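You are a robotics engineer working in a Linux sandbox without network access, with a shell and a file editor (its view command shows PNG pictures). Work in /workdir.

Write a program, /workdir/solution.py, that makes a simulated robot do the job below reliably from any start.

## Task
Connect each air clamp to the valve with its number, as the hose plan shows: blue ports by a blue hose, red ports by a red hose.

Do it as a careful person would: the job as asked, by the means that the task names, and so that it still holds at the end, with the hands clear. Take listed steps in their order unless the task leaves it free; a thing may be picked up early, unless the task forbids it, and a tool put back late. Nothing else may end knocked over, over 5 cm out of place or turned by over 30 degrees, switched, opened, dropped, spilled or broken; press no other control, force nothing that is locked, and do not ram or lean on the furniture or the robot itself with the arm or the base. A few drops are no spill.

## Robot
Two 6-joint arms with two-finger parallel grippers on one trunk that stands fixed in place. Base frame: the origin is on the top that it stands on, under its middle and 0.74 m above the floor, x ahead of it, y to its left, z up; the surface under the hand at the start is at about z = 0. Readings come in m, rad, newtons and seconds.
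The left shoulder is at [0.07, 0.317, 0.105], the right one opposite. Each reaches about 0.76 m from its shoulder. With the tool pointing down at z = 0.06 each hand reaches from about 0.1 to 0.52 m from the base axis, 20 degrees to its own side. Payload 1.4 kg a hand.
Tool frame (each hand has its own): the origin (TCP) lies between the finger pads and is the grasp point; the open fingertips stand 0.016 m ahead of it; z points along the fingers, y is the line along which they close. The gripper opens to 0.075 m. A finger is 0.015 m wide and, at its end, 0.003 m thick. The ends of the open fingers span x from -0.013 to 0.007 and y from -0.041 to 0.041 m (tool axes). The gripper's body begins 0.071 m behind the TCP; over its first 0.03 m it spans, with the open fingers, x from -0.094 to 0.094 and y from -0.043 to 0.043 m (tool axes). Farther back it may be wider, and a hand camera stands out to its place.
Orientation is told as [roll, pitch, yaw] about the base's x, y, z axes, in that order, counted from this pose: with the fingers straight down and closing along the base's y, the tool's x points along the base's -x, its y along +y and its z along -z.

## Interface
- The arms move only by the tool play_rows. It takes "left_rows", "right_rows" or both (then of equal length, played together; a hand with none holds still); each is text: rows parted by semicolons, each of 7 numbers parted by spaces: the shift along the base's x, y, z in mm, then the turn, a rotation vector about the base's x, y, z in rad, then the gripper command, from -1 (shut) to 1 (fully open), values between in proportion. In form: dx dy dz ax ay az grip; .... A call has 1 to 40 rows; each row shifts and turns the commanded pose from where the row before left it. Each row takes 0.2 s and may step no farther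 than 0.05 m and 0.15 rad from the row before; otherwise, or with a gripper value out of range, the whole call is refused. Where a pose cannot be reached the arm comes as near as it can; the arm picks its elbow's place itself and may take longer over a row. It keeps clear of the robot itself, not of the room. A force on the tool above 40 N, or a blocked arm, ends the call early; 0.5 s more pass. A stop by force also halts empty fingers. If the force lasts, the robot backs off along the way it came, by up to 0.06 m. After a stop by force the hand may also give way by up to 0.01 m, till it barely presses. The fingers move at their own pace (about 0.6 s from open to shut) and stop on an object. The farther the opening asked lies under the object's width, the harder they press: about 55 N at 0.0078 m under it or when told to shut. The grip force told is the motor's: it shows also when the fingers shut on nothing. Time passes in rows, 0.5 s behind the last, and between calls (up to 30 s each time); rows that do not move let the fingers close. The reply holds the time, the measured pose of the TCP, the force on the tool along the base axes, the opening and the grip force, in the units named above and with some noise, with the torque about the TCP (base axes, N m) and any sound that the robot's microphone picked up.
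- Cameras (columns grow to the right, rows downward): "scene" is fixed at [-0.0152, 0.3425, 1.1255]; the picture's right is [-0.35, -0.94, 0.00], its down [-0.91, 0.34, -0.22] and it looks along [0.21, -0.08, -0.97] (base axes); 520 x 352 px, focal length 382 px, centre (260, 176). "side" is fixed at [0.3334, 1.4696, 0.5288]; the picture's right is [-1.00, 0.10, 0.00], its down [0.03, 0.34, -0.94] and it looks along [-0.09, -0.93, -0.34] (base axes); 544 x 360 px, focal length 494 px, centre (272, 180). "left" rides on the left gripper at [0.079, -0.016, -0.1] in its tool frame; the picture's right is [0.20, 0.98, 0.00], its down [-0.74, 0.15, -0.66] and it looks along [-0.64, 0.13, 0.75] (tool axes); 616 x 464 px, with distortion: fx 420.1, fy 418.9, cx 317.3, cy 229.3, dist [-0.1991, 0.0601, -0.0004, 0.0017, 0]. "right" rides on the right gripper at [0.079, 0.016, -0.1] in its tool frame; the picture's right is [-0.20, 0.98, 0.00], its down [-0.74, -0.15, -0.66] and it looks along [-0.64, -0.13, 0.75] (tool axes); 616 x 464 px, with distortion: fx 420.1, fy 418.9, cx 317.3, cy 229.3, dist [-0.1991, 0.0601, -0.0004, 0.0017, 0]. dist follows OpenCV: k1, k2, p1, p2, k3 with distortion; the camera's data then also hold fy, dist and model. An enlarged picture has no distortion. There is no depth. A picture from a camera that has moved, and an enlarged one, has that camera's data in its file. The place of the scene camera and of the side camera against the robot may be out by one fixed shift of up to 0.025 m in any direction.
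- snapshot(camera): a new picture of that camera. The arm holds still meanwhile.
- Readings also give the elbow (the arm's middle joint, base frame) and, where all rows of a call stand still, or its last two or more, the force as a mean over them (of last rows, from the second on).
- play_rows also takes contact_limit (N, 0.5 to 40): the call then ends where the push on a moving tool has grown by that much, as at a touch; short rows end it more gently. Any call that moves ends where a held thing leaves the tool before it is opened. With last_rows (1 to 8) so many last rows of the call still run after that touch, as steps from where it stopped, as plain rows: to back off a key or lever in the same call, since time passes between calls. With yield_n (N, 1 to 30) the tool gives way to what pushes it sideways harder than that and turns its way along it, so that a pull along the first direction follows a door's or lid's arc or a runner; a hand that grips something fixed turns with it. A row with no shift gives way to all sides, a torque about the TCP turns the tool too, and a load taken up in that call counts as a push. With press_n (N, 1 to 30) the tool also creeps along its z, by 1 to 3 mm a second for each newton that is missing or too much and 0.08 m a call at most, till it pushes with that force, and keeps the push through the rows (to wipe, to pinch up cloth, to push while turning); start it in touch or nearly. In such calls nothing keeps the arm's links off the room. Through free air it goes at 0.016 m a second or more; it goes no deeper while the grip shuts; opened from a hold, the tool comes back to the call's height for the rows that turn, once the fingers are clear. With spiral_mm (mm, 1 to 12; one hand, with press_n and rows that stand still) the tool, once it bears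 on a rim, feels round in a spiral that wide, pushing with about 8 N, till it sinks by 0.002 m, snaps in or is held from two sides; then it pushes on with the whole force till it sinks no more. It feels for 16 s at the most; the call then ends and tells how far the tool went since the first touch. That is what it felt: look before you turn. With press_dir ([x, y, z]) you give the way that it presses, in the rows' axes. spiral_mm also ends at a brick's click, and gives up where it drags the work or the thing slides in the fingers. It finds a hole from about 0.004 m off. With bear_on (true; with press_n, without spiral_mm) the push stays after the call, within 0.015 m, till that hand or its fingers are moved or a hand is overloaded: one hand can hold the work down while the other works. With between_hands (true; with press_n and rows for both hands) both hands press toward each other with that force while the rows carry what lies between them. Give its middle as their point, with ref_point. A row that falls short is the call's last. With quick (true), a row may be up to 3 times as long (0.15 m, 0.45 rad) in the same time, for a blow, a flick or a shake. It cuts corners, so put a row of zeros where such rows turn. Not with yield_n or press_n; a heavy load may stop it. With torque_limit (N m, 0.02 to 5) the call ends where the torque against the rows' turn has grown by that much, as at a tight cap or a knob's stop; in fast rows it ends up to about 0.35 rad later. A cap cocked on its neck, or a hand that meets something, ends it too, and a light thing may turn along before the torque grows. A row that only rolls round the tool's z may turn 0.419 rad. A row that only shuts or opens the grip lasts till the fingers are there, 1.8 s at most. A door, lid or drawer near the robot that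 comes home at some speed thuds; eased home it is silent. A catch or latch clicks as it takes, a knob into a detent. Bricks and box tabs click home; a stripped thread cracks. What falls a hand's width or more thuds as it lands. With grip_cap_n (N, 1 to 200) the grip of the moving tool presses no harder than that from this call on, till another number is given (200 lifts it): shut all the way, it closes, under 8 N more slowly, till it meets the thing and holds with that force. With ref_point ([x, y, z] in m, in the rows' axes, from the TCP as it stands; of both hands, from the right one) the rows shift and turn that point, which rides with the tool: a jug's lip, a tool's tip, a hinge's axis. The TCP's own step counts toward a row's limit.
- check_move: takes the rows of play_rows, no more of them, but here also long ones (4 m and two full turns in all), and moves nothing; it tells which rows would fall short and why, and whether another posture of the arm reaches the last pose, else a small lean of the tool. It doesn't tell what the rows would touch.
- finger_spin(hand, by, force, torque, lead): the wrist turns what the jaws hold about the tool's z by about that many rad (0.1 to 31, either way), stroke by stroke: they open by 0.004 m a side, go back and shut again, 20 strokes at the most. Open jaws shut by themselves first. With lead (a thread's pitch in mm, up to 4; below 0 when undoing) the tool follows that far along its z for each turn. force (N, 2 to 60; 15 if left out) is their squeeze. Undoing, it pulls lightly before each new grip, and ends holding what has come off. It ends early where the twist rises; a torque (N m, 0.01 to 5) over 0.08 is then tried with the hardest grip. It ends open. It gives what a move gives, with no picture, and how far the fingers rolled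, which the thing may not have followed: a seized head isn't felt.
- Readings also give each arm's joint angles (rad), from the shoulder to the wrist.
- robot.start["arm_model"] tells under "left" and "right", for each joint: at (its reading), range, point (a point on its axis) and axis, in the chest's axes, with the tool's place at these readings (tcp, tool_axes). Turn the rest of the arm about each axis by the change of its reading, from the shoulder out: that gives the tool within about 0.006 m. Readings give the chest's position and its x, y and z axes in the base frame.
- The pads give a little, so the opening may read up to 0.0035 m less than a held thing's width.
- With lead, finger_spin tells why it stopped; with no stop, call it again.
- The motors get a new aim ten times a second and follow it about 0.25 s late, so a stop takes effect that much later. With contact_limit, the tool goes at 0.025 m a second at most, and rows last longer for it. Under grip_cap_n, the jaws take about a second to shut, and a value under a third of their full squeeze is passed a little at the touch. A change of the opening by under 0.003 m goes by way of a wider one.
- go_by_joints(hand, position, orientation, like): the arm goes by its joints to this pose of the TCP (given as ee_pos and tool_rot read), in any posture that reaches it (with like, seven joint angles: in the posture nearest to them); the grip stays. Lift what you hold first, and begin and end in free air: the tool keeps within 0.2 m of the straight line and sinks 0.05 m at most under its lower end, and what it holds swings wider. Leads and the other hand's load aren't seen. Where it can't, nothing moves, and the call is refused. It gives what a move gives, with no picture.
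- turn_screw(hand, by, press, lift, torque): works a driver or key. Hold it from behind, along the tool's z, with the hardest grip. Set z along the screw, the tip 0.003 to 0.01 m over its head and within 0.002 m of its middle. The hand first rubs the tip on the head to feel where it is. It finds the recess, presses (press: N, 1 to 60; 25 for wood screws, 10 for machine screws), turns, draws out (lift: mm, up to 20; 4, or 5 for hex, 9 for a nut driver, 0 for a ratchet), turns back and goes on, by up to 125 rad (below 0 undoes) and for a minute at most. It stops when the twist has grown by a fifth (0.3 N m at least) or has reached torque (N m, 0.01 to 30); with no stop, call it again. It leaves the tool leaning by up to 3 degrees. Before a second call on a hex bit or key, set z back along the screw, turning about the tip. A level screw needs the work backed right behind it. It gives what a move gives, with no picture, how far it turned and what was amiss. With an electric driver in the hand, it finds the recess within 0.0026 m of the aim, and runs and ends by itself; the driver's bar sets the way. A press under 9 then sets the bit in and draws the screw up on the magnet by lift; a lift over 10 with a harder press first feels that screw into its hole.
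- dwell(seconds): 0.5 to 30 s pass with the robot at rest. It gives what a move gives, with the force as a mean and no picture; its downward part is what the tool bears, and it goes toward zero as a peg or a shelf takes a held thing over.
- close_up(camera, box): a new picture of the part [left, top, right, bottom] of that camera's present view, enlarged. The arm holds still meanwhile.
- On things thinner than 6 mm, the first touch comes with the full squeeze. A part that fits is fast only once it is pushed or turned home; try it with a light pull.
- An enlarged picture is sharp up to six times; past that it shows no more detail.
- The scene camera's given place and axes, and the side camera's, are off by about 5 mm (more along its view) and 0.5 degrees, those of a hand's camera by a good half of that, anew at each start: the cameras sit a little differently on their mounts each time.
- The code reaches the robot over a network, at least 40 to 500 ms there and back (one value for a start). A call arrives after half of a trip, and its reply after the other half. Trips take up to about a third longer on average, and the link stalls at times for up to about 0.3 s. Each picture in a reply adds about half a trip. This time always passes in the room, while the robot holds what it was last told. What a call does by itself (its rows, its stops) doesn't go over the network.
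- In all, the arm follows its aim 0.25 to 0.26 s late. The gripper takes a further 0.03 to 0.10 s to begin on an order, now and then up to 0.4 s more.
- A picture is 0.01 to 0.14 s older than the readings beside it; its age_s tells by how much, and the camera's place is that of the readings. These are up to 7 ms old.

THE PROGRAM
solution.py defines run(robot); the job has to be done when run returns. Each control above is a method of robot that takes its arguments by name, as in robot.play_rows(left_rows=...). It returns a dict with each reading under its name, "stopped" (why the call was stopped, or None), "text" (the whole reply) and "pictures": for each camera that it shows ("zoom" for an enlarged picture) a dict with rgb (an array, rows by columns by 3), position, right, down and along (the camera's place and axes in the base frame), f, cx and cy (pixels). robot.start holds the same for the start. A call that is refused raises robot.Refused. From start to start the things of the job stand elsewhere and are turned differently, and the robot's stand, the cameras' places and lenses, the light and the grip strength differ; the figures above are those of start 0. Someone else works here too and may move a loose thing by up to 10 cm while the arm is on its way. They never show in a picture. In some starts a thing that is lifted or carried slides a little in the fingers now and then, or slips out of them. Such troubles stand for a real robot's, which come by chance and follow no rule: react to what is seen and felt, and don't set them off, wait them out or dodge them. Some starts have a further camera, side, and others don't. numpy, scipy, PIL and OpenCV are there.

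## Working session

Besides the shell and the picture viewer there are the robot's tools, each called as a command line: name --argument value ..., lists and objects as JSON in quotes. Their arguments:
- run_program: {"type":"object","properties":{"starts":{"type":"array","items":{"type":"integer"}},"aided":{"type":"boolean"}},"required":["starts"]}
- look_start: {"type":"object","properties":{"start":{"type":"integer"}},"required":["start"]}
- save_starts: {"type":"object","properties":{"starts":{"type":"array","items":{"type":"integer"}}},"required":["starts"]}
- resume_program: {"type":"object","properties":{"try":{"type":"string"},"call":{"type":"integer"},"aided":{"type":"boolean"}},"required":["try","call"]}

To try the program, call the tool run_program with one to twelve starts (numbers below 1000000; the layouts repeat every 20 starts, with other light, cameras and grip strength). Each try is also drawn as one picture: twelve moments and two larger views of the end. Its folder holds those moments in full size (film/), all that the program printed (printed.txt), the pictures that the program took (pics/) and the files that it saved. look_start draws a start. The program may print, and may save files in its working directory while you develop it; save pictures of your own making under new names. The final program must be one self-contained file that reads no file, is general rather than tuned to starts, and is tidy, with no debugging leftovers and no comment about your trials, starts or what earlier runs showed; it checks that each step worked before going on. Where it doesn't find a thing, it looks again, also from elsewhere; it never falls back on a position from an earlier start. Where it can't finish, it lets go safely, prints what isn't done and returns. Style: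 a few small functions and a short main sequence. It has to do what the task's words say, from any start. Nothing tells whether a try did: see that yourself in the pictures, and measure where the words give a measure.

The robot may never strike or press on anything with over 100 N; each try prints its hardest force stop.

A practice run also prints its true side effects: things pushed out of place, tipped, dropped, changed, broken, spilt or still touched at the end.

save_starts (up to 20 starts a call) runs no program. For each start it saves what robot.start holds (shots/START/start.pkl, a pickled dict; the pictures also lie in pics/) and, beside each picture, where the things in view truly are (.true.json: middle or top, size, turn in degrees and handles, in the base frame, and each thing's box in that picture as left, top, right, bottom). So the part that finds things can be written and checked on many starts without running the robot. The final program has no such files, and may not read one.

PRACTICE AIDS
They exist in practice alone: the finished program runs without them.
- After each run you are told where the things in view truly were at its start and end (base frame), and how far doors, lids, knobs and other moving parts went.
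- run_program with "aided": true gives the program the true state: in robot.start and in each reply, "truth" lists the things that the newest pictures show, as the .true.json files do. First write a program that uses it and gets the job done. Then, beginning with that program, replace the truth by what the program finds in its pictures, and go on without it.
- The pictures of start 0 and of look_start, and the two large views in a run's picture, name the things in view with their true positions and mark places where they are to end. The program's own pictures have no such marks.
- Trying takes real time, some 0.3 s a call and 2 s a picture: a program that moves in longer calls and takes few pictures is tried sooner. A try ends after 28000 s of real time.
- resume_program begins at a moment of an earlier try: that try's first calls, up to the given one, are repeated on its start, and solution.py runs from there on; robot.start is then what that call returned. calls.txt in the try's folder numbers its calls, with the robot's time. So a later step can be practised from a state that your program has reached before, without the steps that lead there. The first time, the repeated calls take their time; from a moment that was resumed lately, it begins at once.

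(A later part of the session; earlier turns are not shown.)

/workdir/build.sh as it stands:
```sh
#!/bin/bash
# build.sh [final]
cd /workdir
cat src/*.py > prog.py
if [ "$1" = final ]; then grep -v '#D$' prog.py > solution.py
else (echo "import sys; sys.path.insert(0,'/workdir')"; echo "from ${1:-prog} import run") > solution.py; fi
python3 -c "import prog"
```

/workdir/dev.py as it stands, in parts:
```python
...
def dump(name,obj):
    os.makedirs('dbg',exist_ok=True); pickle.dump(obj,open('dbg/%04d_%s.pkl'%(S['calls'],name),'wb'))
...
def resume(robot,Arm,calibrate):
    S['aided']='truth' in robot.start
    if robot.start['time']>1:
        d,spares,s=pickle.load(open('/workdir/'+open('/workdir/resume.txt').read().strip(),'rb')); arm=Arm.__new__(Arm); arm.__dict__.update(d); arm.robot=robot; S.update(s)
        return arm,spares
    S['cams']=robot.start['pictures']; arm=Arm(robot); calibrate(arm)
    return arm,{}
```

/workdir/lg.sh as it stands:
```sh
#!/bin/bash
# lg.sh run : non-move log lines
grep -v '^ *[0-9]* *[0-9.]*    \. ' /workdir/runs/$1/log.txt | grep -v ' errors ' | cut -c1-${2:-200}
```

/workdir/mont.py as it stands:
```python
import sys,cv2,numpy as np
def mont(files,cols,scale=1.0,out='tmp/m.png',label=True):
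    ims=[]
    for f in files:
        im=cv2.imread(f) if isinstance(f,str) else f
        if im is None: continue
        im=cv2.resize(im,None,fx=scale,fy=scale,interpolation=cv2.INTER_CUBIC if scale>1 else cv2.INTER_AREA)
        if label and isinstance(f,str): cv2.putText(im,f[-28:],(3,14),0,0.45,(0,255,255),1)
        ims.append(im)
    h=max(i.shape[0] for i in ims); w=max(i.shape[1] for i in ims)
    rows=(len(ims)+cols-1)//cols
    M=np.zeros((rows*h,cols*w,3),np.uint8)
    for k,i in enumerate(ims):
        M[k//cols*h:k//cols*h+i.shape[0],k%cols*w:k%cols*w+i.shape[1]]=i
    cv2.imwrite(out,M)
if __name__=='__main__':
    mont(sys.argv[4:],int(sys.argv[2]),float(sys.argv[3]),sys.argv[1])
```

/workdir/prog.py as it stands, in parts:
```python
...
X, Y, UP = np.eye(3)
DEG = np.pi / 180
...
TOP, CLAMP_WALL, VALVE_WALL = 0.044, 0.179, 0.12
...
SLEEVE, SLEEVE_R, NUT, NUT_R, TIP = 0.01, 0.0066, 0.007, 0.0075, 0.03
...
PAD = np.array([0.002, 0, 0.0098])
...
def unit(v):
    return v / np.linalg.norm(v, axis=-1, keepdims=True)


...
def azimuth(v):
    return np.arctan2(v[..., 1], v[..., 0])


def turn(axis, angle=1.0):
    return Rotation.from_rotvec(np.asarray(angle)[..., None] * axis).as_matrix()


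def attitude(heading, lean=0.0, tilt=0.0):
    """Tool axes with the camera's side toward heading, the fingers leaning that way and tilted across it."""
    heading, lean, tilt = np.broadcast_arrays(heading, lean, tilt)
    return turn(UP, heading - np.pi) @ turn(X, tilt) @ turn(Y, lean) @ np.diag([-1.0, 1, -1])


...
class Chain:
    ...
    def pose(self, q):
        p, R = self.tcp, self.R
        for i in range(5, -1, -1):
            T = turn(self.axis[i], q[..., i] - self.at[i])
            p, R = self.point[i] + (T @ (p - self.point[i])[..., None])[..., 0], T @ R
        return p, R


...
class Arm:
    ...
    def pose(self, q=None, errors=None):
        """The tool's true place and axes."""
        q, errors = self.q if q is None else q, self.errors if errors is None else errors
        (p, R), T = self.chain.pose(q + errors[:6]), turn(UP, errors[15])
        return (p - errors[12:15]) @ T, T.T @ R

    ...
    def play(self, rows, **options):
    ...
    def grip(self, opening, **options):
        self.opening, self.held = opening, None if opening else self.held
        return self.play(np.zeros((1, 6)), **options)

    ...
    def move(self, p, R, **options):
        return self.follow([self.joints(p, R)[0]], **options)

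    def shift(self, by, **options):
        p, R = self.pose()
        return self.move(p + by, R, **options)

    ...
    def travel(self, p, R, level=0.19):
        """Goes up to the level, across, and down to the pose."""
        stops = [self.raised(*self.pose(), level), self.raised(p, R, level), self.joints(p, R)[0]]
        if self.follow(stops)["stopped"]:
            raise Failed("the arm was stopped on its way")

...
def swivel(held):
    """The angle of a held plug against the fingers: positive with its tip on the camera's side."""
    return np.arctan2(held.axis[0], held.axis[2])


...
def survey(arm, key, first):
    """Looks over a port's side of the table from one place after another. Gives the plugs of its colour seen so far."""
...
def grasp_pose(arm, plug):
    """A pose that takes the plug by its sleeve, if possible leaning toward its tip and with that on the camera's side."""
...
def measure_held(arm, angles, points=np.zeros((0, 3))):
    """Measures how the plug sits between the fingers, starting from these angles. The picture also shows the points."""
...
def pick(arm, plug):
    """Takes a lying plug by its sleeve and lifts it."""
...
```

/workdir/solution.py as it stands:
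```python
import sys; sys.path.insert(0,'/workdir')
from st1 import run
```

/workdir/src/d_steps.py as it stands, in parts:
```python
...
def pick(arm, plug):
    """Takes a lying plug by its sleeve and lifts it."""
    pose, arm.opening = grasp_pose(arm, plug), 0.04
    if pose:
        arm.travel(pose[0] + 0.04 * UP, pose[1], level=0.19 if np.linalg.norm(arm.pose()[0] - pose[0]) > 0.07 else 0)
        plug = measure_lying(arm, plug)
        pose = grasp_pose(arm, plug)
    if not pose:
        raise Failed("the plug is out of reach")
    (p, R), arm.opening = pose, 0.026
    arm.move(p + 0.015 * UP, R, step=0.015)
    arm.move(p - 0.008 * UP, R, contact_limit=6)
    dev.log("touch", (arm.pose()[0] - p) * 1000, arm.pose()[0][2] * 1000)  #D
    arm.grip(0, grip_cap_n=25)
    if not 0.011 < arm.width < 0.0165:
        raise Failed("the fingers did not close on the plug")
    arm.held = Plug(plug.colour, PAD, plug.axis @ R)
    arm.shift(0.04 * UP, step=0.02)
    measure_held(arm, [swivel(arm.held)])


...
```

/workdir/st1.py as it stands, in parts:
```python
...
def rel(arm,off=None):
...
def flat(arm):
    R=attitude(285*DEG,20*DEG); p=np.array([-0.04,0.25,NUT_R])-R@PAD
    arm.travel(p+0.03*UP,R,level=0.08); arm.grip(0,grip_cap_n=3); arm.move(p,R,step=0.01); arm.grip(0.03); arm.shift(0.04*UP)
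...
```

```bash
cd /workdir && python3 - <<'E'
import re
for s in (0,3,8,15):
    out=''
    for l in open(f'runs/020_start{s}/log.txt'):
        if 'PIV' not in l and ' held ' not in l: continue
        n=lambda t:[float(x) for x in re.findall(r'-?\d+\.?\d*',t)]
        if 'start' in l: out+='\n%d %s: '%(s,l[l.index('(')+1:l.index(')')].replace(' ',''))+'(%.0f,%.0f)%.0f|'%tuple(n(l.split('start')[1])[:3])
        elif 'FAILED' in l: out+=' FAILED '+l.split('FAILED')[1].strip()[:25]
        elif 'end' in l: out+=' END (%.0f,%.0f)%.0f'%tuple(n(l.split('end')[1])[:3])
        elif 'PIV' in l:
            v=n(l.split('PIV')[1]); out+=' (%.0f,%.0f)%.0f t%.0f/%.0f l%.0f/%.0f;'%(v[1],v[2],v[3],v[4]-179,v[5],v[6],v[7])
        elif 'END' in out[-20:] and 'phi' in l: out+=' fit (%.0f,%.0f)%.0f'%(n(l.split('held')[1])[0],n(l.split('held')[1])[2],n(l.split('phi')[1])[0])+' '*20
    print(out)
E
```

```text
0 'corner',2,-22,0,0.003: (3,11)72| (2,11)78 t3/15 l-1/-1; (2,12)79 t2/17 l1/-1; (1,12)78 t3/19 l4/-1; (0,12)78 t2/20 l6/-3; (0,12)76 t2/21 l8/-3; (-0,12)75 t2/22 l10/-5; (-1,12)74 t2/22 l12/-6; END (1,12)74 fit (3,11)78                    
0 'wall',4,-22,0,0: (2,10)74| (1,11)74 t4/28 l-1/4; (2,12)74 t3/32 l2/5; (1,12)74 t4/36 l4/5; (0,12)74 t3/38 l5/4; (-1,12)73 t4/41 l7/4; (-2,12)72 t3/42 l9/3; (-2,12)71 t3/42 l12/1; END (0,12)72 fit (2,11)74                    
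0 'corner',2,-15,10,0.005: (4,11)75| (3,11)77 t2/14 l-0/-0; (4,11)77 t2/16 l2/-1; (3,12)78 t2/19 l4/-2; (2,12)77 t2/21 l6/-2; (2,12)77 t1/21 l8/-4; (2,12)77 t1/22 l10/-6; (1,13)75 t1/21 l12/-7; END (3,13)75 fit (4,11)78                    
0 'wall',1,-15,10,0: (3,11)71| (2,11)71 t4/30 l-1/4; (2,11)71 t3/33 l1/4; (1,11)71 t4/36 l3/4; (1,11)70 t3/40 l4/4; (-0,12)70 t3/41 l6/3; (-1,11)69 t3/42 l7/1; (-1,12)67 t3/42 l9/-0; END (1,12)67 fit (3,12)70                    
0 'corner',4,-22,0,0.003: (3,11)72| (2,11)73 t4/14 l-1/0; (1,12)73 t4/16 l1/-0; (-0,11)73 t4/19 l4/-0; (-0,12)73 t4/20 l6/-2; (-0,12)71 t3/20 l8/-2; (-2,13)70 t4/20 l10/-3; (-2,12)70 t3/20 l13/-5; END (1,13)70 fit (3,11)73                    

3 'corner',4,-22,0,0.003: (3,11)73| (4,10)75 t2/15 l1/1; (3,11)74 t2/16 l2/-1; (2,11)75 t2/19 l5/-1; (1,12)75 t2/20 l7/-2; (1,12)75 t2/22 l9/-3; (1,12)74 t2/22 l12/-4; (0,12)74 t2/22 l14/-6; END (2,12)75 fit (2,11)77                    
3 'wall',2,-22,0,0: (3,11)73| (1,11)73 t4/28 l-1/2; (2,10)73 t4/32 l1/3; (0,11)73 t4/34 l3/1; (0,10)72 t3/38 l5/2; (-1,11)71 t4/38 l8/0; (-1,11)70 t3/39 l9/-1; (-1,11)68 t3/38 l12/-2; END (2,11)68 fit (3,11)72                    
3 'corner',2,-22,0,0.003: (2,10)71| (0,10)80 t5/16 l2/-1; (2,10)80 t2/19 l3/-0; (0,11)79 t3/21 l5/-1; (0,11)79 t2/23 l7/-1; (0,11)78 t2/24 l9/-2; (-1,11)76 t3/24 l12/-3; (-2,11)76 t2/24 l14/-5; END (0,11)77 fit (2,10)80                    
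3 'wall',4,-22,0,0: (3,11)72| (3,12)71 t2/27 l-1/3; (3,11)71 t3/33 l1/5; (2,11)71 t2/35 l3/4; (1,12)71 t2/38 l5/4; (1,12)71 t2/40 l7/4; (0,12)69 t2/40 l9/3; (0,12)69 t2/40 l12/1; END (2,12)70 fit (3,11)74                    
3 'corner',2,-15,10,0.005: (3,11)71| (1,9)82 t4/17 l1/-2; (1,9)82 t2/18 l2/-4; (1,9)81 t2/20 l4/-5; (1,10)81 t1/21 l6/-6; (1,10)82 t1/22 l8/-8; (1,10)81 t1/22 l10/-10; (-0,9)81 t2/22 l12/-12; END (2,10)81 fit (2,10)84                    

8 'wall',1,-15,10,0: (2,11)73| (0,11)73 t4/28 l-1/3; (1,11)73 t3/32 l1/3; (-0,11)73 t4/35 l3/3; (-0,11)73 t3/37 l4/2; (-2,11)73 t4/40 l6/1; (-1,12)71 t3/40 l8/-1; (-2,12)70 t3/39 l9/-3; END (0,11)69 fit (2,11)72                    
8 'corner',4,-22,0,0.003: (2,11)73| (2,10)73 t4/12 l1/-2; (1,12)73 t4/15 l3/-1; (0,12)73 t4/17 l5/-2; (1,12)72 t4/18 l7/-3; (-1,11)72 t4/20 l9/-4; (-1,12)72 t4/20 l12/-5; (-1,13)70 t3/20 l14/-6; END (2,12)71 fit (2,11)71                    
8 'wall',2,-22,0,0: (3,11)74| (2,11)74 t3/30 l-1/4; (3,11)74 t3/33 l2/5; (2,10)74 t3/37 l4/5; (2,10)73 t2/40 l6/4; (0,11)71 t3/40 l8/3; (-0,12)69 t3/40 l9/2; (-1,12)67 t3/40 l11/1; END (2,12)67 fit (3,11)69                     FAILED the fingers did not close
8 'wall',4,-22,0,0: (4,12)75| (3,12)75 t4/30 l0/4; (3,12)74 t4/34 l2/5; (2,13)74 t4/37 l4/5; (2,12)74 t3/39 l6/4; (1,13)73 t4/40 l8/3; (1,12)71 t3/41 l10/2; (0,12)70 t3/41 l12/0; END (2,13)70 fit (4,12)72                    

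15 'corner',2,-22,0,0.003: (2,11)73| (0,11)79 t3/13 l-1/-3; (-2,11)77 t3/16 l1/-3; (-2,12)74 t4/16 l2/-3; (-2,11)70 t3/16 l4/-4; (-3,12)68 t4/16 l6/-5; (-3,12)66 t3/16 l8/-7; (-3,12)65 t3/15 l10/-8; END (-1,12)65 fit (2,11)69                    
15 'wall',4,-22,0,0: (3,11)74| (1,11)73 t3/28 l-2/2; (2,12)74 t2/32 l0/4; (1,12)73 t2/35 l2/4; (1,11)73 t2/38 l4/3; (-0,12)72 t2/38 l6/2; (-1,12)70 t2/40 l8/2; (-1,13)68 t2/39 l10/0; END (2,13)68 fit (3,11)72                    
15 'corner',2,-15,10,0.005: (2,11)73| (1,10)77 t3/14 l0/-2; (0,10)77 t2/16 l1/-3; (-0,10)77 t2/18 l4/-4; (-0,10)76 t2/20 l5/-5; (-1,10)77 t2/22 l7/-6; (-1,10)76 t1/22 l9/-7; (-1,10)76 t1/22 l11/-9; END (0,11)75 fit (2,11)78                    
15 'wall',1,-15,10,0: (2,10)72| (1,11)71 t2/28 l-3/4; (1,11)72 t1/32 l-2/4; (-0,11)71 t2/35 l-0/4; (-0,12)71 t1/37 l1/3; (-1,11)68 t1/39 l3/2; (-2,12)66 t2/38 l4/1; (-2,13)61 t1/37 l6/-1; END (-0,13)61 fit (2,11)67                    
15 'corner',4,-22,0,0.003: (3,11)71| (2,12)73 t2/13 l-2/-1; (1,12)73 t3/15 l0/-1; (1,13)72 t2/17 l2/-1; (-0,13)71 t3/17 l5/-2; (-0,12)70 t2/18 l7/-4; (-1,13)67 t2/17 l9/-5; (-2,13)67 t2/17 l11/-6; END (0,14)68 fit (3,12)70                    
```

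```bash
cd /workdir && grep -h "grip_cap_n': [124]}" runs/020_start*/log.txt | sed 's/.* w/w/' | tr '\n' ' ' ; cat > st2.py <<'E'
from st1 import *
import st1
def pivot(arm,var):
    loosen,b0,b1,back=var
    held,out=arm.held,Y; wall=0.01*X+CLAMP_WALL*out; phi0=swivel(held)
    R=attitude(azimuth(-out),b0*DEG); pad=PAD.copy(); L=TIP+(held.centre-pad)@held.axis
    tip=wall+0.003*out+0.024*UP
    p=tip-R@(pad+L*held.axis)
    arm.travel(p+0.012*out,R,level=0.1)
    off,s,t=rel(arm); dev.log('PIV',var,'start',s,t)
    arm.move(p-0.002*out,R,step=0.006)
    r=arm.grip(0,grip_cap_n=2); g=[r['left_grip_force']]
    if loosen=='twice':
        for c in (1.5,1): r=arm.grip(0,grip_cap_n=c); g.append(r['left_grip_force'])
    if loosen=='direct':
        arm.opening=arm.width-0.0001; r=arm.play(np.zeros((2,6))); g.append(r['left_grip_force'])
    dev.log('g',g,arm.width*1000); lag=0
    for i in range(14):
        p,R=arm.pose(); c=p+R@pad; th=np.arcsin(np.clip((c-tip)@out/L,-1,1)); b=np.arcsin(R[2,0]); phi=th-b
        _,s,t=rel(arm,off); dev.log('   PIV',i,s,'tip',t[1:],'est',phi/DEG,b/DEG)
        if phi<22*DEG: break
        f=np.clip((phi0-phi+8*DEG)/(phi0-20*DEG),0,1); R1=attitude(azimuth(-out),(b0+(b1-b0)*f)*DEG)
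        adv=min(0.004,L*(phi-20*DEG)); c1=c-adv*out; c1[2]=tip[2]+L*np.cos(th)+0.002
        R1=turn(unit(np.cross(UP,out)),np.clip(Rotation.from_matrix(R1@R.T).as_rotvec()@unit(np.cross(UP,out)),-0.03,0.03))@R if b1!=b0 else R
        arm.move(c1-R1@pad,R1,step=0.003)
    arm.opening=0; arm.grip(0,grip_cap_n=200)
    p,R=arm.pose(); arm.move(p+0.03*out+0.04*UP,R,step=0.02)
    _,s,tip=rel(arm,off); dev.log('   PIV end',s)
    measure_held(arm,np.arange(0,swivel(held)+0.2,0.35))
V=[('once',-20,-20,0),('twice',-20,-20,0),('direct',-20,-20,0),('twice',-20,-20,0.005),('twice',-12,-12,0.005)]
def run(robot):
    arm,spares=dev.resume(robot,Arm,calibrate); k=int(abs(robot.start['left_ee_pos'][0])*1e4)
    for i in range(5):
        try:
            var=V[(k+i)%len(V)]
            plugs=next(ps for ps in survey(arm,('clamp',1,'red'),np.array([0,0.25,0])) if ps)
            plugs=[p for p in arm.loose if p.centre[2]<0.009 and p.centre[1]>0.215 and grasp_pose(arm,p) and 0.9<np.arctan2(*(p.axis@grasp_pose(arm,p)[1])[[0,2]])<1.33]
            old=prog.PAD; prog.PAD=old+var[3]*np.array([0.94,0,0.34])
            pick(arm,min(plugs,key=lambda p:abs(p.centre[0]+0.04))); prog.PAD=old
            pivot(arm,var); flat(arm)
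        except (Failed,ValueError,TypeError) as e:
            prog.PAD=PAD; dev.log('PIV FAILED',e); arm.grip(0.03); arm.shift(0.04*UP)
E
cat > piv.py <<'E'
import re,sys,glob
for f in sorted(glob.glob(f'runs/{sys.argv[1]}_start*/log.txt')):
    out=''
    for l in open(f):
        n=lambda t:[float(x) for x in re.findall(r'-?\d+\.?\d*',t)]
        if l[12:14]=='g ': out+=l[12:].strip()+'|'
        if 'PIV' not in l and ' held ' not in l: continue
        if 'start' in l: out+='\n%s %s: '%(f.split('start')[1].split('/')[0],l[l.index('(')+1:l.index(')')].replace(' ',''))+'(%.0f,%.0f)%.0f|'%tuple(n(l.split('start')[1])[:3])
        elif 'FAILED' in l: out+=' FAILED '+l.split('FAILED')[1].strip()[:25]
        elif 'end' in l: out+=' END (%.0f,%.0f)%.0f'%tuple(n(l.split('end')[1])[:3])
        elif 'PIV' in l:
            v=n(l.split('PIV')[1]); out+=' (%.0f,%.0f)%.0f/%.0f z%.0f;'%(v[1],v[2],v[3],v[6],v[5])
        elif 'END' in out[-20:] and 'phi' in l: out+=' fit (%.0f,%.0f)%.0f'%(n(l.split('held')[1])[0],n(l.split('held')[1])[2],n(l.split('phi')[1])[0])+' '*12
    print(out)
E
./build.sh st2
```

```text
w15.1 g6 {'grip_cap_n': 2}   w14.8 g8 {'grip_cap_n': 4}   w14.7 g7 {'grip_cap_n': 2}   w15.0 g5 {'grip_cap_n': 1}   w15.1 g8 {'grip_cap_n': 4}   w14.8 g6 {'grip_cap_n': 2}   w14.6 g8 {'grip_cap_n': 4}   w15.2 g7 {'grip_cap_n': 2}   w15.1 g6 {'grip_cap_n': 1}   w14.7 g9 {'grip_cap_n': 4}   w14.9 g8 {'grip_cap_n': 4}   w14.8 g7 {'grip_cap_n': 2}   w15.4 g7 {'grip_cap_n': 2}   w14.9 g8 {'grip_cap_n': 4}   w14.8 g6 {'grip_cap_n': 2}   w15.0 g6 {'grip_cap_n': 1}   w14.7 g9 {'grip_cap_n': 4}   w14.5 g6 {'grip_cap_n': 2}   w14.7 g8 {'grip_cap_n': 4}   
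```

run_program --starts '[0,8,15]' --aided true

```text
start 0: the program ran to its end; ended at 258 s after 198 calls; force stops 0; side effects: none; picture: runs/021_start0/film.png
truly, at the start (base frame, m): blue clamp hose middle [0.164, 0.512, 0.003]; blue hose plug middle [0.128, 0.403, 0.007], turned 172.0 degrees; blue hose plug middle [0.168, 0.398, 0.007], turned 172.0 degrees; red clamp hose middle [0.336, 0.607, 0.003]; red hose plug middle [0.293, 0.501, 0.007], turned 165.0 degrees; red hose plug middle [0.333, 0.493, 0.007], turned 169.0 degrees; blue clamp hose middle [0.402, 0.596, 0.003]; blue hose plug middle [0.386, 0.484, 0.007], turned 178.0 degrees; blue hose plug middle [0.424, 0.482, 0.007], turned -177.0 degrees; red clamp hose middle [0.52, 0.646, 0.003]; red hose plug middle [0.472, 0.542, 0.007], turned 165.0 degrees; red hose plug middle [0.511, 0.532, 0.007], turned 165.0 degrees; blue clamp hose middle [0.209, -0.124, 0.003]; blue hose plug middle [0.162, -0.021, 0.007], turned 16.0 degrees; blue hose plug middle [0.2, -0.008, 0.007], turned 15.0 degrees; red clamp hose middle [0.294, -0.137, 0.003]
truly, at the end (base frame, m): blue clamp hose middle [0.164, 0.512, 0.003]; blue hose plug middle [0.128, 0.403, 0.007], turned 172.0 degrees; blue hose plug middle [0.168, 0.398, 0.007], turned 172.0 degrees; red clamp hose middle [0.357, 0.571, 0.013]; red hose plug middle [0.267, 0.498, 0.007], turned -49.0 degrees; red hose plug middle [0.361, 0.463, 0.009], turned 16.0 degrees; blue clamp hose middle [0.359, 0.573, 0.016]; blue hose plug middle [0.336, 0.458, 0.011], turned -6.0 degrees; blue hose plug middle [0.313, 0.495, 0.008], turned 19.0 degrees; red clamp hose middle [0.52, 0.646, 0.003]; red hose plug middle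 [0.472, 0.542, 0.007], turned 165.0 degrees; red hose plug middle [0.511, 0.532, 0.007], turned 165.0 degrees; blue clamp hose middle [0.209, -0.124, 0.003]; blue hose plug middle [0.162, -0.021, 0.007], turned 16.0 degrees; blue hose plug middle [0.2, -0.008, 0.007], turned 15.0 degrees; red clamp hose middle [0.294, -0.137, 0.003]

start 8: the program ran to its end; ended at 163 s after 120 calls; force stops 0; side effects: none; picture: runs/021_start8/film.png
truly, at the start (base frame, m): blue clamp hose middle [0.273, 0.594, 0.003]; blue hose plug middle [0.195, 0.509, 0.007], turned 149.0 degrees; blue hose plug middle [0.229, 0.488, 0.007], turned 147.0 degrees; red clamp hose middle [0.304, 0.635, 0.005]; red hose plug middle [0.3, 0.516, 0.007], turned -174.0 degrees; red hose plug middle [0.352, 0.534, 0.007], turned -170.0 degrees; blue clamp hose middle [0.418, 0.603, 0.003]; blue hose plug middle [0.398, 0.49, 0.007], turned 180.0 degrees; blue hose plug middle [0.438, 0.49, 0.007], turned 180.0 degrees; red clamp hose middle [0.566, 0.632, 0.003]; red hose plug middle [0.533, 0.522, 0.007], turned 174.0 degrees; red hose plug middle [0.573, 0.517, 0.007], turned 174.0 degrees; blue clamp hose middle [0.202, -0.119, 0.003]; blue hose plug middle [0.177, -0.007, 0.007], turned 3.0 degrees; blue hose plug middle [0.217, -0.006, 0.007], turned 3.0 degrees; red clamp hose middle [0.32, -0.1, 0.003]
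truly, at the end (base frame, m): blue clamp hose middle [0.273, 0.594, 0.003]; blue hose plug middle [0.195, 0.509, 0.007], turned 149.0 degrees; blue hose plug middle [0.229, 0.488, 0.007], turned 147.0 degrees; red clamp hose middle [0.353, 0.57, 0.004]; red hose plug middle [0.364, 0.457, 0.013], turned -161.0 degrees; red hose plug middle [0.384, 0.464, 0.007], turned -173.0 degrees; blue clamp hose middle [0.418, 0.603, 0.003]; blue hose plug middle [0.398, 0.49, 0.007], turned -180.0 degrees; blue hose plug middle [0.438, 0.49, 0.007], turned 180.0 degrees; red clamp hose middle [0.566, 0.632, 0.003]; red hose plug middle [0.533, 0.522, 0.007], turned 174.0 degrees; red hose plug middle [0.573, 0.517, 0.007], turned 174.0 degrees; blue clamp hose middle [0.202, -0.119, 0.003]; blue hose plug middle [0.177, -0.007, 0.007], turned 3.0 degrees; blue hose plug middle [0.217, -0.006, 0.007], turned 3.0 degrees; red clamp hose middle [0.32, -0.1, 0.003]

start 15: the program ran to its end; ended at 143 s after 79 calls; force stops 0; side effects: none; picture: runs/021_start15/film.png
truly, at the start (base frame, m): blue clamp hose middle [0.247, 0.643, 0.003]; blue hose plug middle [0.196, 0.541, 0.007], turned 164.0 degrees; blue hose plug middle [0.235, 0.529, 0.007], turned 164.0 degrees; red clamp hose middle [0.324, 0.629, 0.003]; red hose plug middle [0.307, 0.516, 0.007], turned -179.0 degrees; red hose plug middle [0.347, 0.517, 0.007], turned -179.0 degrees; blue clamp hose middle [0.39, 0.609, 0.003]; blue hose plug middle [0.388, 0.494, 0.007], turned -171.0 degrees; blue hose plug middle [0.427, 0.501, 0.007], turned -171.0 degrees; red clamp hose middle [0.469, 0.634, 0.003]; red hose plug middle [0.497, 0.523, 0.007], turned -156.0 degrees; red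 hose plug middle [0.533, 0.539, 0.007], turned -156.0 degrees; blue clamp hose middle [0.191, -0.051, 0.003]; blue hose plug middle [0.123, 0.041, 0.007], turned 26.0 degrees; blue hose plug middle [0.159, 0.059, 0.007], turned 26.0 degrees; red clamp hose middle [0.402, -0.139, 0.004]
truly, at the end (base frame, m): blue clamp hose middle [0.247, 0.643, 0.003]; blue hose plug middle [0.196, 0.541, 0.007], turned 164.0 degrees; blue hose plug middle [0.235, 0.529, 0.007], turned 164.0 degrees; red clamp hose middle [0.355, 0.591, 0.005]; red hose plug middle [0.349, 0.478, 0.007], turned -175.0 degrees; red hose plug middle [0.367, 0.479, 0.007], turned 178.0 degrees; blue clamp hose middle [0.39, 0.609, 0.003]; blue hose plug middle [0.388, 0.495, 0.007], turned -172.0 degrees; blue hose plug middle [0.427, 0.501, 0.007], turned -171.0 degrees; red clamp hose middle [0.469, 0.634, 0.003]; red hose plug middle [0.497, 0.523, 0.007], turned -156.0 degrees; red hose plug middle [0.533, 0.539, 0.007], turned -156.0 degrees; blue clamp hose middle [0.191, -0.051, 0.003]; blue hose plug middle [0.123, 0.041, 0.007], turned 26.0 degrees; blue hose plug middle [0.159, 0.059, 0.007], turned 26.0 degrees; red clamp hose middle [0.402, -0.139, 0.004]
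```

```bash
cd /workdir && python3 piv.py 021
```

```text
0 'twice',-20,-20,0: (3,11)72|g [5.6, 5.9, 5.1] 15.00| (1,12)71/71 z22; (1,12)72/66 z25; (1,13)70/63 z27; (-0,13)68/60 z27; (-0,13)65/56 z26; (-1,14)48/40 z22; (-2,14)40/33 z24; (-3,16)31/25 z24; (-4,16)25/20 z24; END (-1,15)24 fit (2,10)19            
0 'direct',-20,-20,0: (2,9)68|g [5.7, 0.0] 12.70| (0,38)106/63 z14; (-4,43)105/51 z14; (-5,50)105/42 z14; (-8,52)105/34 z14; (-12,56)105/25 z14; (-14,57)105/21 z14; FAILED the plug slipped out of t
0 'twice',-20,-20,0.005: (8,13)71|g [5.9, 6.4, 5.5] 14.80| (8,13)72/69 z18; (7,13)71/64 z26; (7,14)71/62 z29; (7,14)71/61 z28; (6,15)68/58 z27; (5,14)60/51 z26; (4,16)47/40 z25; (4,17)40/35 z24; FAILED the plug slipped out of t
0 'twice',-12,-12,0.005: (7,12)71|g [6.1, 4.8, 5.1] 14.70| (7,12)71/70 z19; (6,13)71/64 z25; (6,13)71/63 z29; (4,13)70/61 z28; (5,14)66/58 z27; (4,14)62/53 z27; (3,16)46/40 z22; (2,17)33/27 z22; (1,18)21/21 z23; END (3,17)21 fit (6,10)19            
0 'once',-20,-20,0: (3,11)70|g [6.0] 13.30| (2,11)69/69 z22; (2,11)70/68 z25; (1,12)70/66 z27; (1,12)68/64 z27; (0,12)66/62 z27; (0,12)59/54 z25; (-2,13)50/44 z24; (-3,14)39/32 z24; (-4,16)30/25 z24; (-6,16)24/19 z25; END (-3,15)23 fit (1,9)21            
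 FAILED the plug slipped out of t
15 'direct',-20,-20,0: (2,10)70|g [6.3, 0.1] 12.80| (-20,54)110/66 z7; (-23,59)110/54 z7; (-26,66)110/43 z7; (-28,70)110/36 z7; (-32,73)110/28 z7; (-36,75)110/20 z7; FAILED the plug slipped out of t FAILED the fingers did not close FAILED the fingers did not close FAILED the fingers did not close

8 'twice',-20,-20,0.005: (7,12)73|g [6.8, 6.2, 5.9] 15.00| (6,13)72/71 z22; (5,12)72/70 z26; (5,13)72/67 z26; (4,13)66/63 z27; (4,13)62/58 z26; (3,14)47/45 z23; FAILED the plug slipped out of t
8 'twice',-12,-12,0.005: (7,13)71|g [6.2, 6.5, 6.3] 14.50| (6,14)71/71 z21; (5,15)70/69 z23; (5,14)68/65 z24; (4,15)65/61 z24; (4,16)52/50 z21; (3,17)37/38 z19; FAILED the plug slipped out of t FAILED the fingers did not close FAILED the fingers did not close
8 'direct',-20,-20,0: (3,10)73|g [6.3, 0.0] 14.90| (6,40)118/75 z16; (4,43)118/65 z16; (1,48)118/54 z16; (-1,54)118/46 z16; (-4,57)118/37 z16; (-8,60)118/28 z16; (-11,62)118/22 z16; (-12,63)118/20 z16; FAILED the plug slipped out of t
```

```bash
cd /workdir && ls runs/019_start15/dbg | grep -E 'gone|W' | head -20 | tr '\n' ' '; python3 mont.py tmp/m.png 3 0.85 runs/019_start15/dbg/0093_gone.jpg runs/019_start15/dbg/0091_survey.jpg runs/019_start15/dbg/0062_survey.jpg runs/019_start8/dbg/0088_gone.jpg runs/019_start8/dbg/0075_survey.jpg runs/019_start8/dbg/0094_survey.jpg; ./lg.sh 019_start3 110 | grep -E "=====|FAILED|MISSED|pressed" | cut -c1-75 | head -60
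```

```text
0086_sideW.jpg 0087_sceneW.jpg 0093_gone.jpg 0094_sideW.jpg 0095_sceneW.jpg 0101_gone.jpg 0102_sideW.jpg 0103_sceneW.jpg 0109_gone.jpg 0110_sideW.jpg 0111_sceneW.jpg 0136_sideW.jpg 0137_sceneW.jpg 0142_sideW.jpg 0143_sceneW.jpg   18   43.6 ===== ('clamp', 1, 'red')
  46   96.8 pressed [-2.74  0.39 -2.76] False ['the left tool went since th
  46   96.8 MISSED -2.33
  54  121.2 pressed [-3.64  0.07 -0.27] False ['the left tool went since th
  54  121.2 MISSED 0.88
  62  131.8 pressed [-2.73  0.57 -2.58] False ['the left tool went since th
  62  131.8 MISSED -1.91
  70  155.9 pressed [-3.99 -1.3  -0.62] False ['the left tool went since th
  70  155.9 MISSED 0.47
  78  180.3 pressed [-1.14 -2.95 -1.93] False ['the left tool went since th
  78  180.3 MISSED -1.12
  79  181.8 FAILED ('clamp', 1, 'red') the plug did not click in
  87  192.2 ===== ('clamp', 1, 'red')
 101  219.6 FAILED ('clamp', 1, 'red') the plug slipped out of the fingers
 105  222.3 ===== ('clamp', 1, 'red')
 131  279.0 pressed [0.87 0.58 2.44] False ['the left tool went since the f
 131  279.0 MISSED 6.00
 137  301.6 pressed [ 1.79  1.88 -0.41] False ['the left tool went since th
 137  301.6 MISSED 1.37
 142  308.8 pressed [ -1.9  -0.1 -14.2] True ['the left tool went since the
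 145  312.1 ===== ('valve', 1, 'red')
 180  391.4 pressed [ 3.34 -3.79  1.14] False ['the left tool went since th
 180  391.4 MISSED 3.62
 188  415.9 pressed [ 3.44 -2.57 -0.08] False ['the left tool went since th
 188  415.9 MISSED 1.94
 196  429.3 pressed [  0.1   0.2 -14.3] True ['the left tool went since the
 199  432.6 ===== ('clamp', 1, 'blue')
 219  469.1 FAILED ('clamp', 1, 'blue') the plug slipped out of the fingers
 223  471.9 ===== ('clamp', 1, 'blue')
 238  499.3 FAILED ('clamp', 1, 'blue') the plug slipped out of the fingers
 242  502.1 ===== ('clamp', 1, 'blue')
 257  529.4 FAILED ('clamp', 1, 'blue') the plug slipped out of the fingers
 261  532.1 ===== ('clamp', 1, 'blue')
 276  559.4 FAILED ('clamp', 1, 'blue') the plug slipped out of the fingers
 280  562.2 ===== ('clamp', 1, 'blue')
 307  620.9 pressed [-2.41  2.79 -6.78] False ['the left tool went since th
 307  620.9 MISSED -6.00
 315  644.8 pressed [ 2.09 -2.17  6.87] False ['the left tool went since th
 315  644.8 MISSED 6.00
 323  669.2 pressed [ 5.57 -0.69  3.03] False ['the left tool went since th
 323  669.2 MISSED 6.00
 331  679.8 pressed [ -0.9  -0.6 -14.5] True ['the left tool went since the
 334  683.1 ===== ('valve', 1, 'blue')
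 358  733.0 FAILED ('valve', 1, 'blue') the plug is not where it was
 362  736.5 ===== ('valve', 1, 'blue')
 386  783.9 FAILED ('valve', 1, 'blue') the plug is not where it was
 390  787.0 ===== ('valve', 1, 'blue')
 414  834.9 FAILED ('valve', 1, 'blue') the plug is not where it was
 418  839.0 ===== ('valve', 1, 'blue')
 442  886.0 FAILED ('valve', 1, 'blue') the plug is not where it was
 446  889.9 ===== ('valve', 1, 'blue')
 470  937.7 FAILED ('valve', 1, 'blue') the plug is not where it was
```

View /workdir/tmp/m.png

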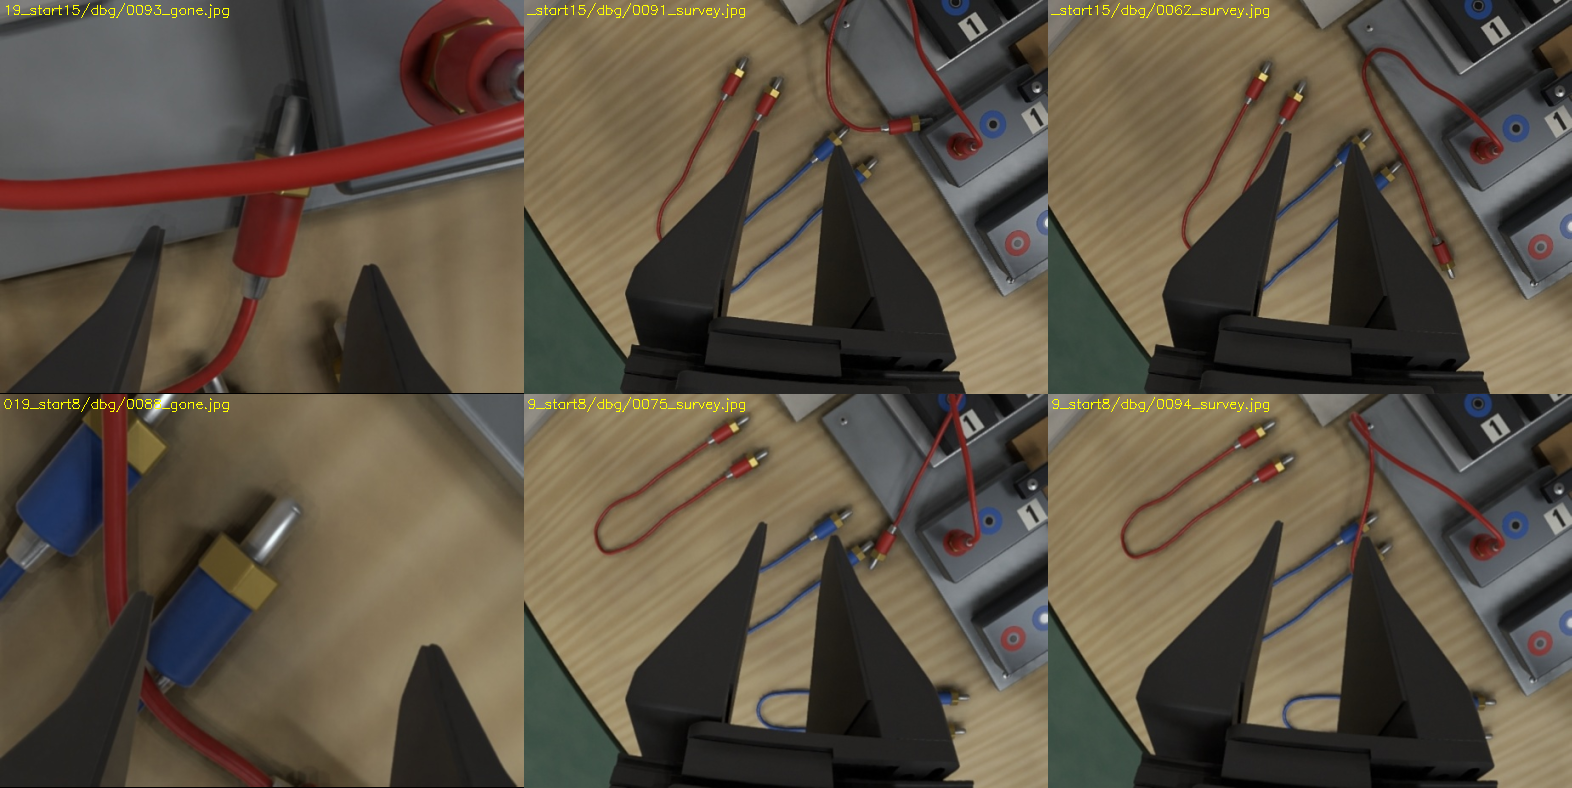

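```bash
cd /workdir && sed -i 's/(p, R), arm.opening = pose, 0.026/(p, R), arm.opening = pose, 0.021/; s/    arm.move(p + 0.015 \* UP, R, step=0.015)/    arm.settle(p + 0.015 * UP, R)/' src/d_steps.py && cat > st3.py <<'E'
from st1 import *
import st1
def pivot(arm,var):
    T1x,T1z,b0,b1,back=var
    held,out=arm.held,Y; corner=0.01*X+(CLAMP_WALL+0.003)*out+0.0145*UP
    T0=held.centre+TIP*held.axis; T1=np.array([T1x,0,T1z])/1000
    def pose(s):
        R=attitude(azimuth(-out),(b0+(b1-b0)*s)*DEG); return corner+0.003*max(1-2.5*s,0)*UP-R@(T0+s*(T1-T0)),R
    p,R=pose(0)
    arm.travel(p+0.012*out+0.004*UP,R,level=0.1)
    off,s,t=rel(arm); dev.log('PIV',var,'start',s,t)
    arm.move(p-0.004*out,R,step=0.006)
    r=arm.grip(0,grip_cap_n=2)
    for i in range(16):
        p,R=arm.pose(); s=(p+R@T0-corner)@out/((R@(T0-T1))@out)
        _,st,t=rel(arm,off); dev.log('   PIV',i,st,'tip',t[1:],'est',s*100)
        if s>0.95: break
        arm.move(*pose(min(max(s,0)+0.17,1.03)),step=0.004)
    arm.grip(0,grip_cap_n=200)
    p,R=arm.pose(); arm.move(p+0.01*out+0.008*UP,R,step=0.02)
    _,s,tip=rel(arm,off); dev.log('   PIV end',s); dev.S['rel']=s
    p,R=arm.pose(); arm.move(p+0.025*out+0.03*UP,R,step=0.02)
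    arm.held=arm.held._replace(centre=T1-TIP*turn(Y,22*DEG)@UP+0.002*X)
    measure_held(arm,np.array([10,30])*DEG); dev.dump('rel',s)
def flat(arm):
    R=attitude(285*DEG,20*DEG); p=np.array([-0.05,0.27,NUT_R])-R@PAD
    arm.travel(p+0.03*UP,R,level=0.08); arm.grip(0,grip_cap_n=3); arm.move(p,R,step=0.01); arm.grip(0.03); arm.shift(0.04*UP); arm.opening=0.075
V=[(6,37,-22,0,0),(6,34,-22,0,0),(5,34,-22,0,-0.004),(6,36,-15,5,0),(4,32,-25,0,-0.004)]
def run(robot):
    arm,spares=dev.resume(robot,Arm,calibrate); k=int(abs(robot.start['left_ee_pos'][0])*1e4)
    for i in range(5):
        try:
            var=V[(k+i)%len(V)]
            plugs=next(ps for ps in survey(arm,('clamp',1,'red'),np.array([0,0.25,0])) if ps)
            plugs=[p for p in arm.loose if p.centre[2]<0.009 and p.centre[1]>0.215 and grasp_pose(arm,p) and 0.9<np.arctan2(*(p.axis@grasp_pose(arm,p)[1])[[0,2]])<1.33]
            old=prog.PAD; prog.PAD=old+var[-1]*np.array([0.94,0,0.34])
            pick(arm,min(plugs,key=lambda p:abs(p.centre[0]+0.04))); prog.PAD=old
            pivot(arm,var); flat(arm)
        except (Failed,ValueError,TypeError) as e:
            prog.PAD=PAD; dev.log('PIV FAILED',e); arm.grip(0.03); arm.shift(0.04*UP); arm.opening=0.075
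E
./build.sh st3
```

```text
(no output)
```

run_program --starts '[0,8,15]' --aided true

```text
start 0: the program ran to its end; ended at 256 s after 217 calls; force stops 0; side effects: none; picture: runs/022_start0/film.png
truly, at the start (base frame, m): blue clamp hose middle [0.164, 0.512, 0.003]; blue hose plug middle [0.128, 0.403, 0.007], turned 172.0 degrees; blue hose plug middle [0.168, 0.398, 0.007], turned 172.0 degrees; red clamp hose middle [0.336, 0.607, 0.003]; red hose plug middle [0.293, 0.501, 0.007], turned 165.0 degrees; red hose plug middle [0.333, 0.493, 0.007], turned 169.0 degrees; blue clamp hose middle [0.402, 0.596, 0.003]; blue hose plug middle [0.386, 0.484, 0.007], turned 178.0 degrees; blue hose plug middle [0.424, 0.482, 0.007], turned -177.0 degrees; red clamp hose middle [0.52, 0.646, 0.003]; red hose plug middle [0.472, 0.542, 0.007], turned 165.0 degrees; red hose plug middle [0.511, 0.532, 0.007], turned 165.0 degrees; blue clamp hose middle [0.209, -0.124, 0.003]; blue hose plug middle [0.162, -0.021, 0.007], turned 16.0 degrees; blue hose plug middle [0.2, -0.008, 0.007], turned 15.0 degrees; red clamp hose middle [0.294, -0.137, 0.003]
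truly, at the end (base frame, m): blue clamp hose middle [0.164, 0.512, 0.003]; blue hose plug middle [0.128, 0.403, 0.007], turned 172.0 degrees; blue hose plug middle [0.168, 0.398, 0.007], turned 172.0 degrees; red clamp hose middle [0.323, 0.619, 0.003]; red hose plug middle [0.303, 0.521, 0.007], turned -166.0 degrees; red hose plug middle [0.33, 0.495, 0.007], turned 176.0 degrees; blue clamp hose middle [0.402, 0.596, 0.003]; blue hose plug middle [0.386, 0.484, 0.007], turned 179.0 degrees; blue hose plug middle [0.424, 0.482, 0.007], turned -177.0 degrees; red clamp hose middle [0.52, 0.646, 0.003]; red hose plug middle [0.472, 0.542, 0.007], turned 165.0 degrees; red hose plug middle [0.511, 0.532, 0.007], turned 165.0 degrees; blue clamp hose middle [0.209, -0.124, 0.003]; blue hose plug middle [0.162, -0.021, 0.007], turned 16.0 degrees; blue hose plug middle [0.2, -0.008, 0.007], turned 15.0 degrees; red clamp hose middle [0.294, -0.137, 0.003]

start 8: the program ran to its end; ended at 176 s after 131 calls; force stops 0; side effects: none; picture: runs/022_start8/film.png
truly, at the start (base frame, m): blue clamp hose middle [0.273, 0.594, 0.003]; blue hose plug middle [0.195, 0.509, 0.007], turned 149.0 degrees; blue hose plug middle [0.229, 0.488, 0.007], turned 147.0 degrees; red clamp hose middle [0.304, 0.635, 0.005]; red hose plug middle [0.3, 0.516, 0.007], turned -174.0 degrees; red hose plug middle [0.352, 0.534, 0.007], turned -170.0 degrees; blue clamp hose middle [0.418, 0.603, 0.003]; blue hose plug middle [0.398, 0.49, 0.007], turned 180.0 degrees; blue hose plug middle [0.438, 0.49, 0.007], turned 180.0 degrees; red clamp hose middle [0.566, 0.632, 0.003]; red hose plug middle [0.533, 0.522, 0.007], turned 174.0 degrees; red hose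 plug middle [0.573, 0.517, 0.007], turned 174.0 degrees; blue clamp hose middle [0.202, -0.119, 0.003]; blue hose plug middle [0.177, -0.007, 0.007], turned 3.0 degrees; blue hose plug middle [0.217, -0.006, 0.007], turned 3.0 degrees; red clamp hose middle [0.32, -0.1, 0.003]
truly, at the end (base frame, m): blue clamp hose middle [0.273, 0.594, 0.003]; blue hose plug middle [0.195, 0.509, 0.007], turned 149.0 degrees; blue hose plug middle [0.229, 0.488, 0.007], turned 147.0 degrees; red clamp hose middle [0.338, 0.567, 0.005]; red hose plug middle [0.363, 0.457, 0.013], turned -154.0 degrees; red hose plug middle [0.383, 0.463, 0.007], turned -164.0 degrees; blue clamp hose middle [0.418, 0.603, 0.003]; blue hose plug middle [0.4, 0.49, 0.007], turned -178.0 degrees; blue hose plug middle [0.438, 0.49, 0.007], turned 180.0 degrees; red clamp hose middle [0.566, 0.632, 0.003]; red hose plug middle [0.533, 0.522, 0.007], turned 174.0 degrees; red hose plug middle [0.573, 0.517, 0.007], turned 174.0 degrees; blue clamp hose middle [0.202, -0.119, 0.003]; blue hose plug middle [0.177, -0.007, 0.007], turned 3.0 degrees; blue hose plug middle [0.217, -0.006, 0.007], turned 3.0 degrees; red clamp hose middle [0.32, -0.1, 0.003]

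start 15: the program ran to its end; ended at 243 s after 176 calls; force stops 0; side effects: none; picture: runs/022_start15/film.png
truly, at the start (base frame, m): blue clamp hose middle [0.247, 0.643, 0.003]; blue hose plug middle [0.196, 0.541, 0.007], turned 164.0 degrees; blue hose plug middle [0.235, 0.529, 0.007], turned 164.0 degrees; red clamp hose middle [0.324, 0.629, 0.003]; red hose plug middle [0.307, 0.516, 0.007], turned -179.0 degrees; red hose plug middle [0.347, 0.517, 0.007], turned -179.0 degrees; blue clamp hose middle [0.39, 0.609, 0.003]; blue hose plug middle [0.388, 0.494, 0.007], turned -171.0 degrees; blue hose plug middle [0.427, 0.501, 0.007], turned -171.0 degrees; red clamp hose middle [0.469, 0.634, 0.003]; red hose plug middle [0.497, 0.523, 0.007], turned -156.0 degrees; red hose plug middle [0.533, 0.539, 0.007], turned -156.0 degrees; blue clamp hose middle [0.191, -0.051, 0.003]; blue hose plug middle [0.123, 0.041, 0.007], turned 26.0 degrees; blue hose plug middle [0.159, 0.059, 0.007], turned 26.0 degrees; red clamp hose middle [0.402, -0.139, 0.004]
truly, at the end (base frame, m): blue clamp hose middle [0.247, 0.643, 0.003]; blue hose plug middle [0.196, 0.541, 0.007], turned 164.0 degrees; blue hose plug middle [0.235, 0.529, 0.007], turned 164.0 degrees; red clamp hose middle [0.379, 0.566, 0.008]; red hose plug middle [0.366, 0.455, 0.015], turned -173.0 degrees; red hose plug middle [0.344, 0.462, 0.007], turned 152.0 degrees; blue clamp hose middle [0.39, 0.609, 0.003]; blue hose plug middle [0.388, 0.494, 0.007], turned -172.0 degrees; blue hose plug middle [0.427, 0.501, 0.007], turned -171.0 degrees; red clamp hose middle [0.469, 0.634, 0.003]; red hose plug middle [0.497, 0.523, 0.007], turned -156.0 degrees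; red hose plug middle [0.533, 0.539, 0.007], turned -156.0 degrees; blue clamp hose middle [0.191, -0.051, 0.003]; blue hose plug middle [0.123, 0.041, 0.007], turned 26.0 degrees; blue hose plug middle [0.159, 0.059, 0.007], turned 26.0 degrees; red clamp hose middle [0.402, -0.139, 0.004]
```

```bash
cd /workdir && python3 piv.py 022
```

```text
0 6,34,-22,0,0: (3,12)72| (1,12)71/8 z15; (0,13)71/11 z16; (0,12)71/13 z16; (-0,13)70/16 z15; (-1,13)69/19 z15; (-2,14)66/26 z13; (-3,13)63/32 z14; (-9,12)58/57 z13; (-13,9)43/91 z13; FAILED the plug slipped out of t
0 5,34,-22,0,-0.004: (-1,10)72| (-3,10)76/-7 z19; (-3,9)78/1 z20; (-3,10)78/9 z20; (-4,9)78/12 z21; (-5,10)79/13 z21; (-5,10)78/16 z20; (-6,9)78/21 z21; (-10,9)71/39 z20; (-12,7)60/64 z19; (-14,5)50/87 z19; (-16,4)39/111 z19; END (-14,4)40 fit (-10,2)21            
0 6,36,-15,5,0: (2,11)71| (2,11)70/9 z15; (1,11)70/12 z18; (-0,11)69/16 z16; (-1,11)68/20 z16; (-1,11)67/23 z16; (-2,12)66/26 z15; (-3,12)60/37 z14; (-5,11)52/53 z14; (-7,9)42/75 z14; (-11,8)26/119 z13; END (-12,9)29 fit (-8,5)34            
0 4,32,-25,0,-0.004: (-1,10)70| (-2,11)70/8 z14; (-2,11)70/11 z15; (-2,11)69/14 z15; (-3,11)70/16 z14; (-4,11)68/19 z14; (-5,11)66/25 z14; (-6,12)59/39 z12; (-8,10)56/48 z12; (-10,8)45/71 z12; (-11,6)31/101 z12; END (-10,7)32 fit (-7,4)30            
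0 6,37,-22,0,0: (3,11)70| (1,13)70/6 z14; (-0,13)69/11 z17; (-1,13)69/13 z15; (-1,13)67/17 z15; (-2,13)63/25 z15; (-3,14)58/33 z13; (-3,13)57/37 z13; (-7,12)51/54 z13; (-9,10)34/89 z12; (-11,9)24/113 z12; END (-10,9)24 fit (-6,8)22            

15 6,34,-22,0,0: (2,11)72| (3,12)72/8 z16; (2,11)72/11 z16; (1,12)71/16 z16; (0,12)69/20 z15; (-1,12)68/24 z14; (-2,12)66/29 z13; (-2,12)63/36 z13; (-20,34)100/73 z15; FAILED the plug slipped out of t
15 5,34,-22,0,-0.004: (-2,8)77| (-4,9)77/6 z16; (-4,8)76/9 z18; (-5,8)76/12 z19; (-6,9)76/15 z19; (-6,9)74/19 z18; (-7,10)73/22 z16; (-8,8)59/43 z14; (-9,6)41/72 z13; (-12,5)29/103 z13; END (-10,5)28 fit (-7,4)29            
15 6,36,-15,5,0: (3,11)72| (3,12)72/7 z15; (2,11)71/13 z17; (1,11)71/15 z18; (1,11)70/18 z18; (-0,13)68/24 z14; (-2,12)64/30 z14; (-3,12)57/44 z13; FAILED the plug slipped out of t
15 4,32,-25,0,-0.004: (-2,8)70| (-4,8)70/17 z16; (-4,8)70/22 z16; (-4,8)70/26 z16; (-5,8)69/29 z16; (-6,8)68/32 z16; (-6,8)66/37 z16; FAILED the plug slipped out of t
15 6,37,-22,0,0: (2,10)77| (1,10)76/8 z17; (1,10)76/16 z16; (1,11)75/19 z18; (0,11)74/22 z17; (-0,11)70/28 z16; (-2,11)66/35 z15; (-4,11)60/47 z14; FAILED the plug slipped out of t

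8 6,36,-15,5,0: (2,10)73| (1,11)72/3 z15; (1,11)72/6 z18; (-0,11)72/8 z18; (-1,11)73/10 z18; (-0,11)73/12 z17; (-1,11)71/14 z16; (-2,11)67/20 z16; (-4,11)56/41 z12; FAILED the plug slipped out of t FAILED the fingers did not close
8 6,37,-22,0,0: (2,9)78| (0,9)78/-10 z18; (-0,10)74/-4 z18; (-2,10)71/1 z17; (-2,10)66/10 z14; (-5,11)51/36 z10; FAILED the plug slipped out of t
8 6,34,-22,0,0: (1,9)76| (-1,10)75/-9 z16; (-2,9)69/-0 z17; (-2,10)67/5 z15; FAILED the plug slipped out of t
8 5,34,-22,0,-0.004: (-5,7)69| (-7,6)68/-24 z20; (-7,6)62/-10 z19; (-8,7)60/-2 z17; (-9,6)54/10 z17; (-9,6)45/34 z13; (-10,5)32/66 z11; FAILED the plug slipped out of t
```

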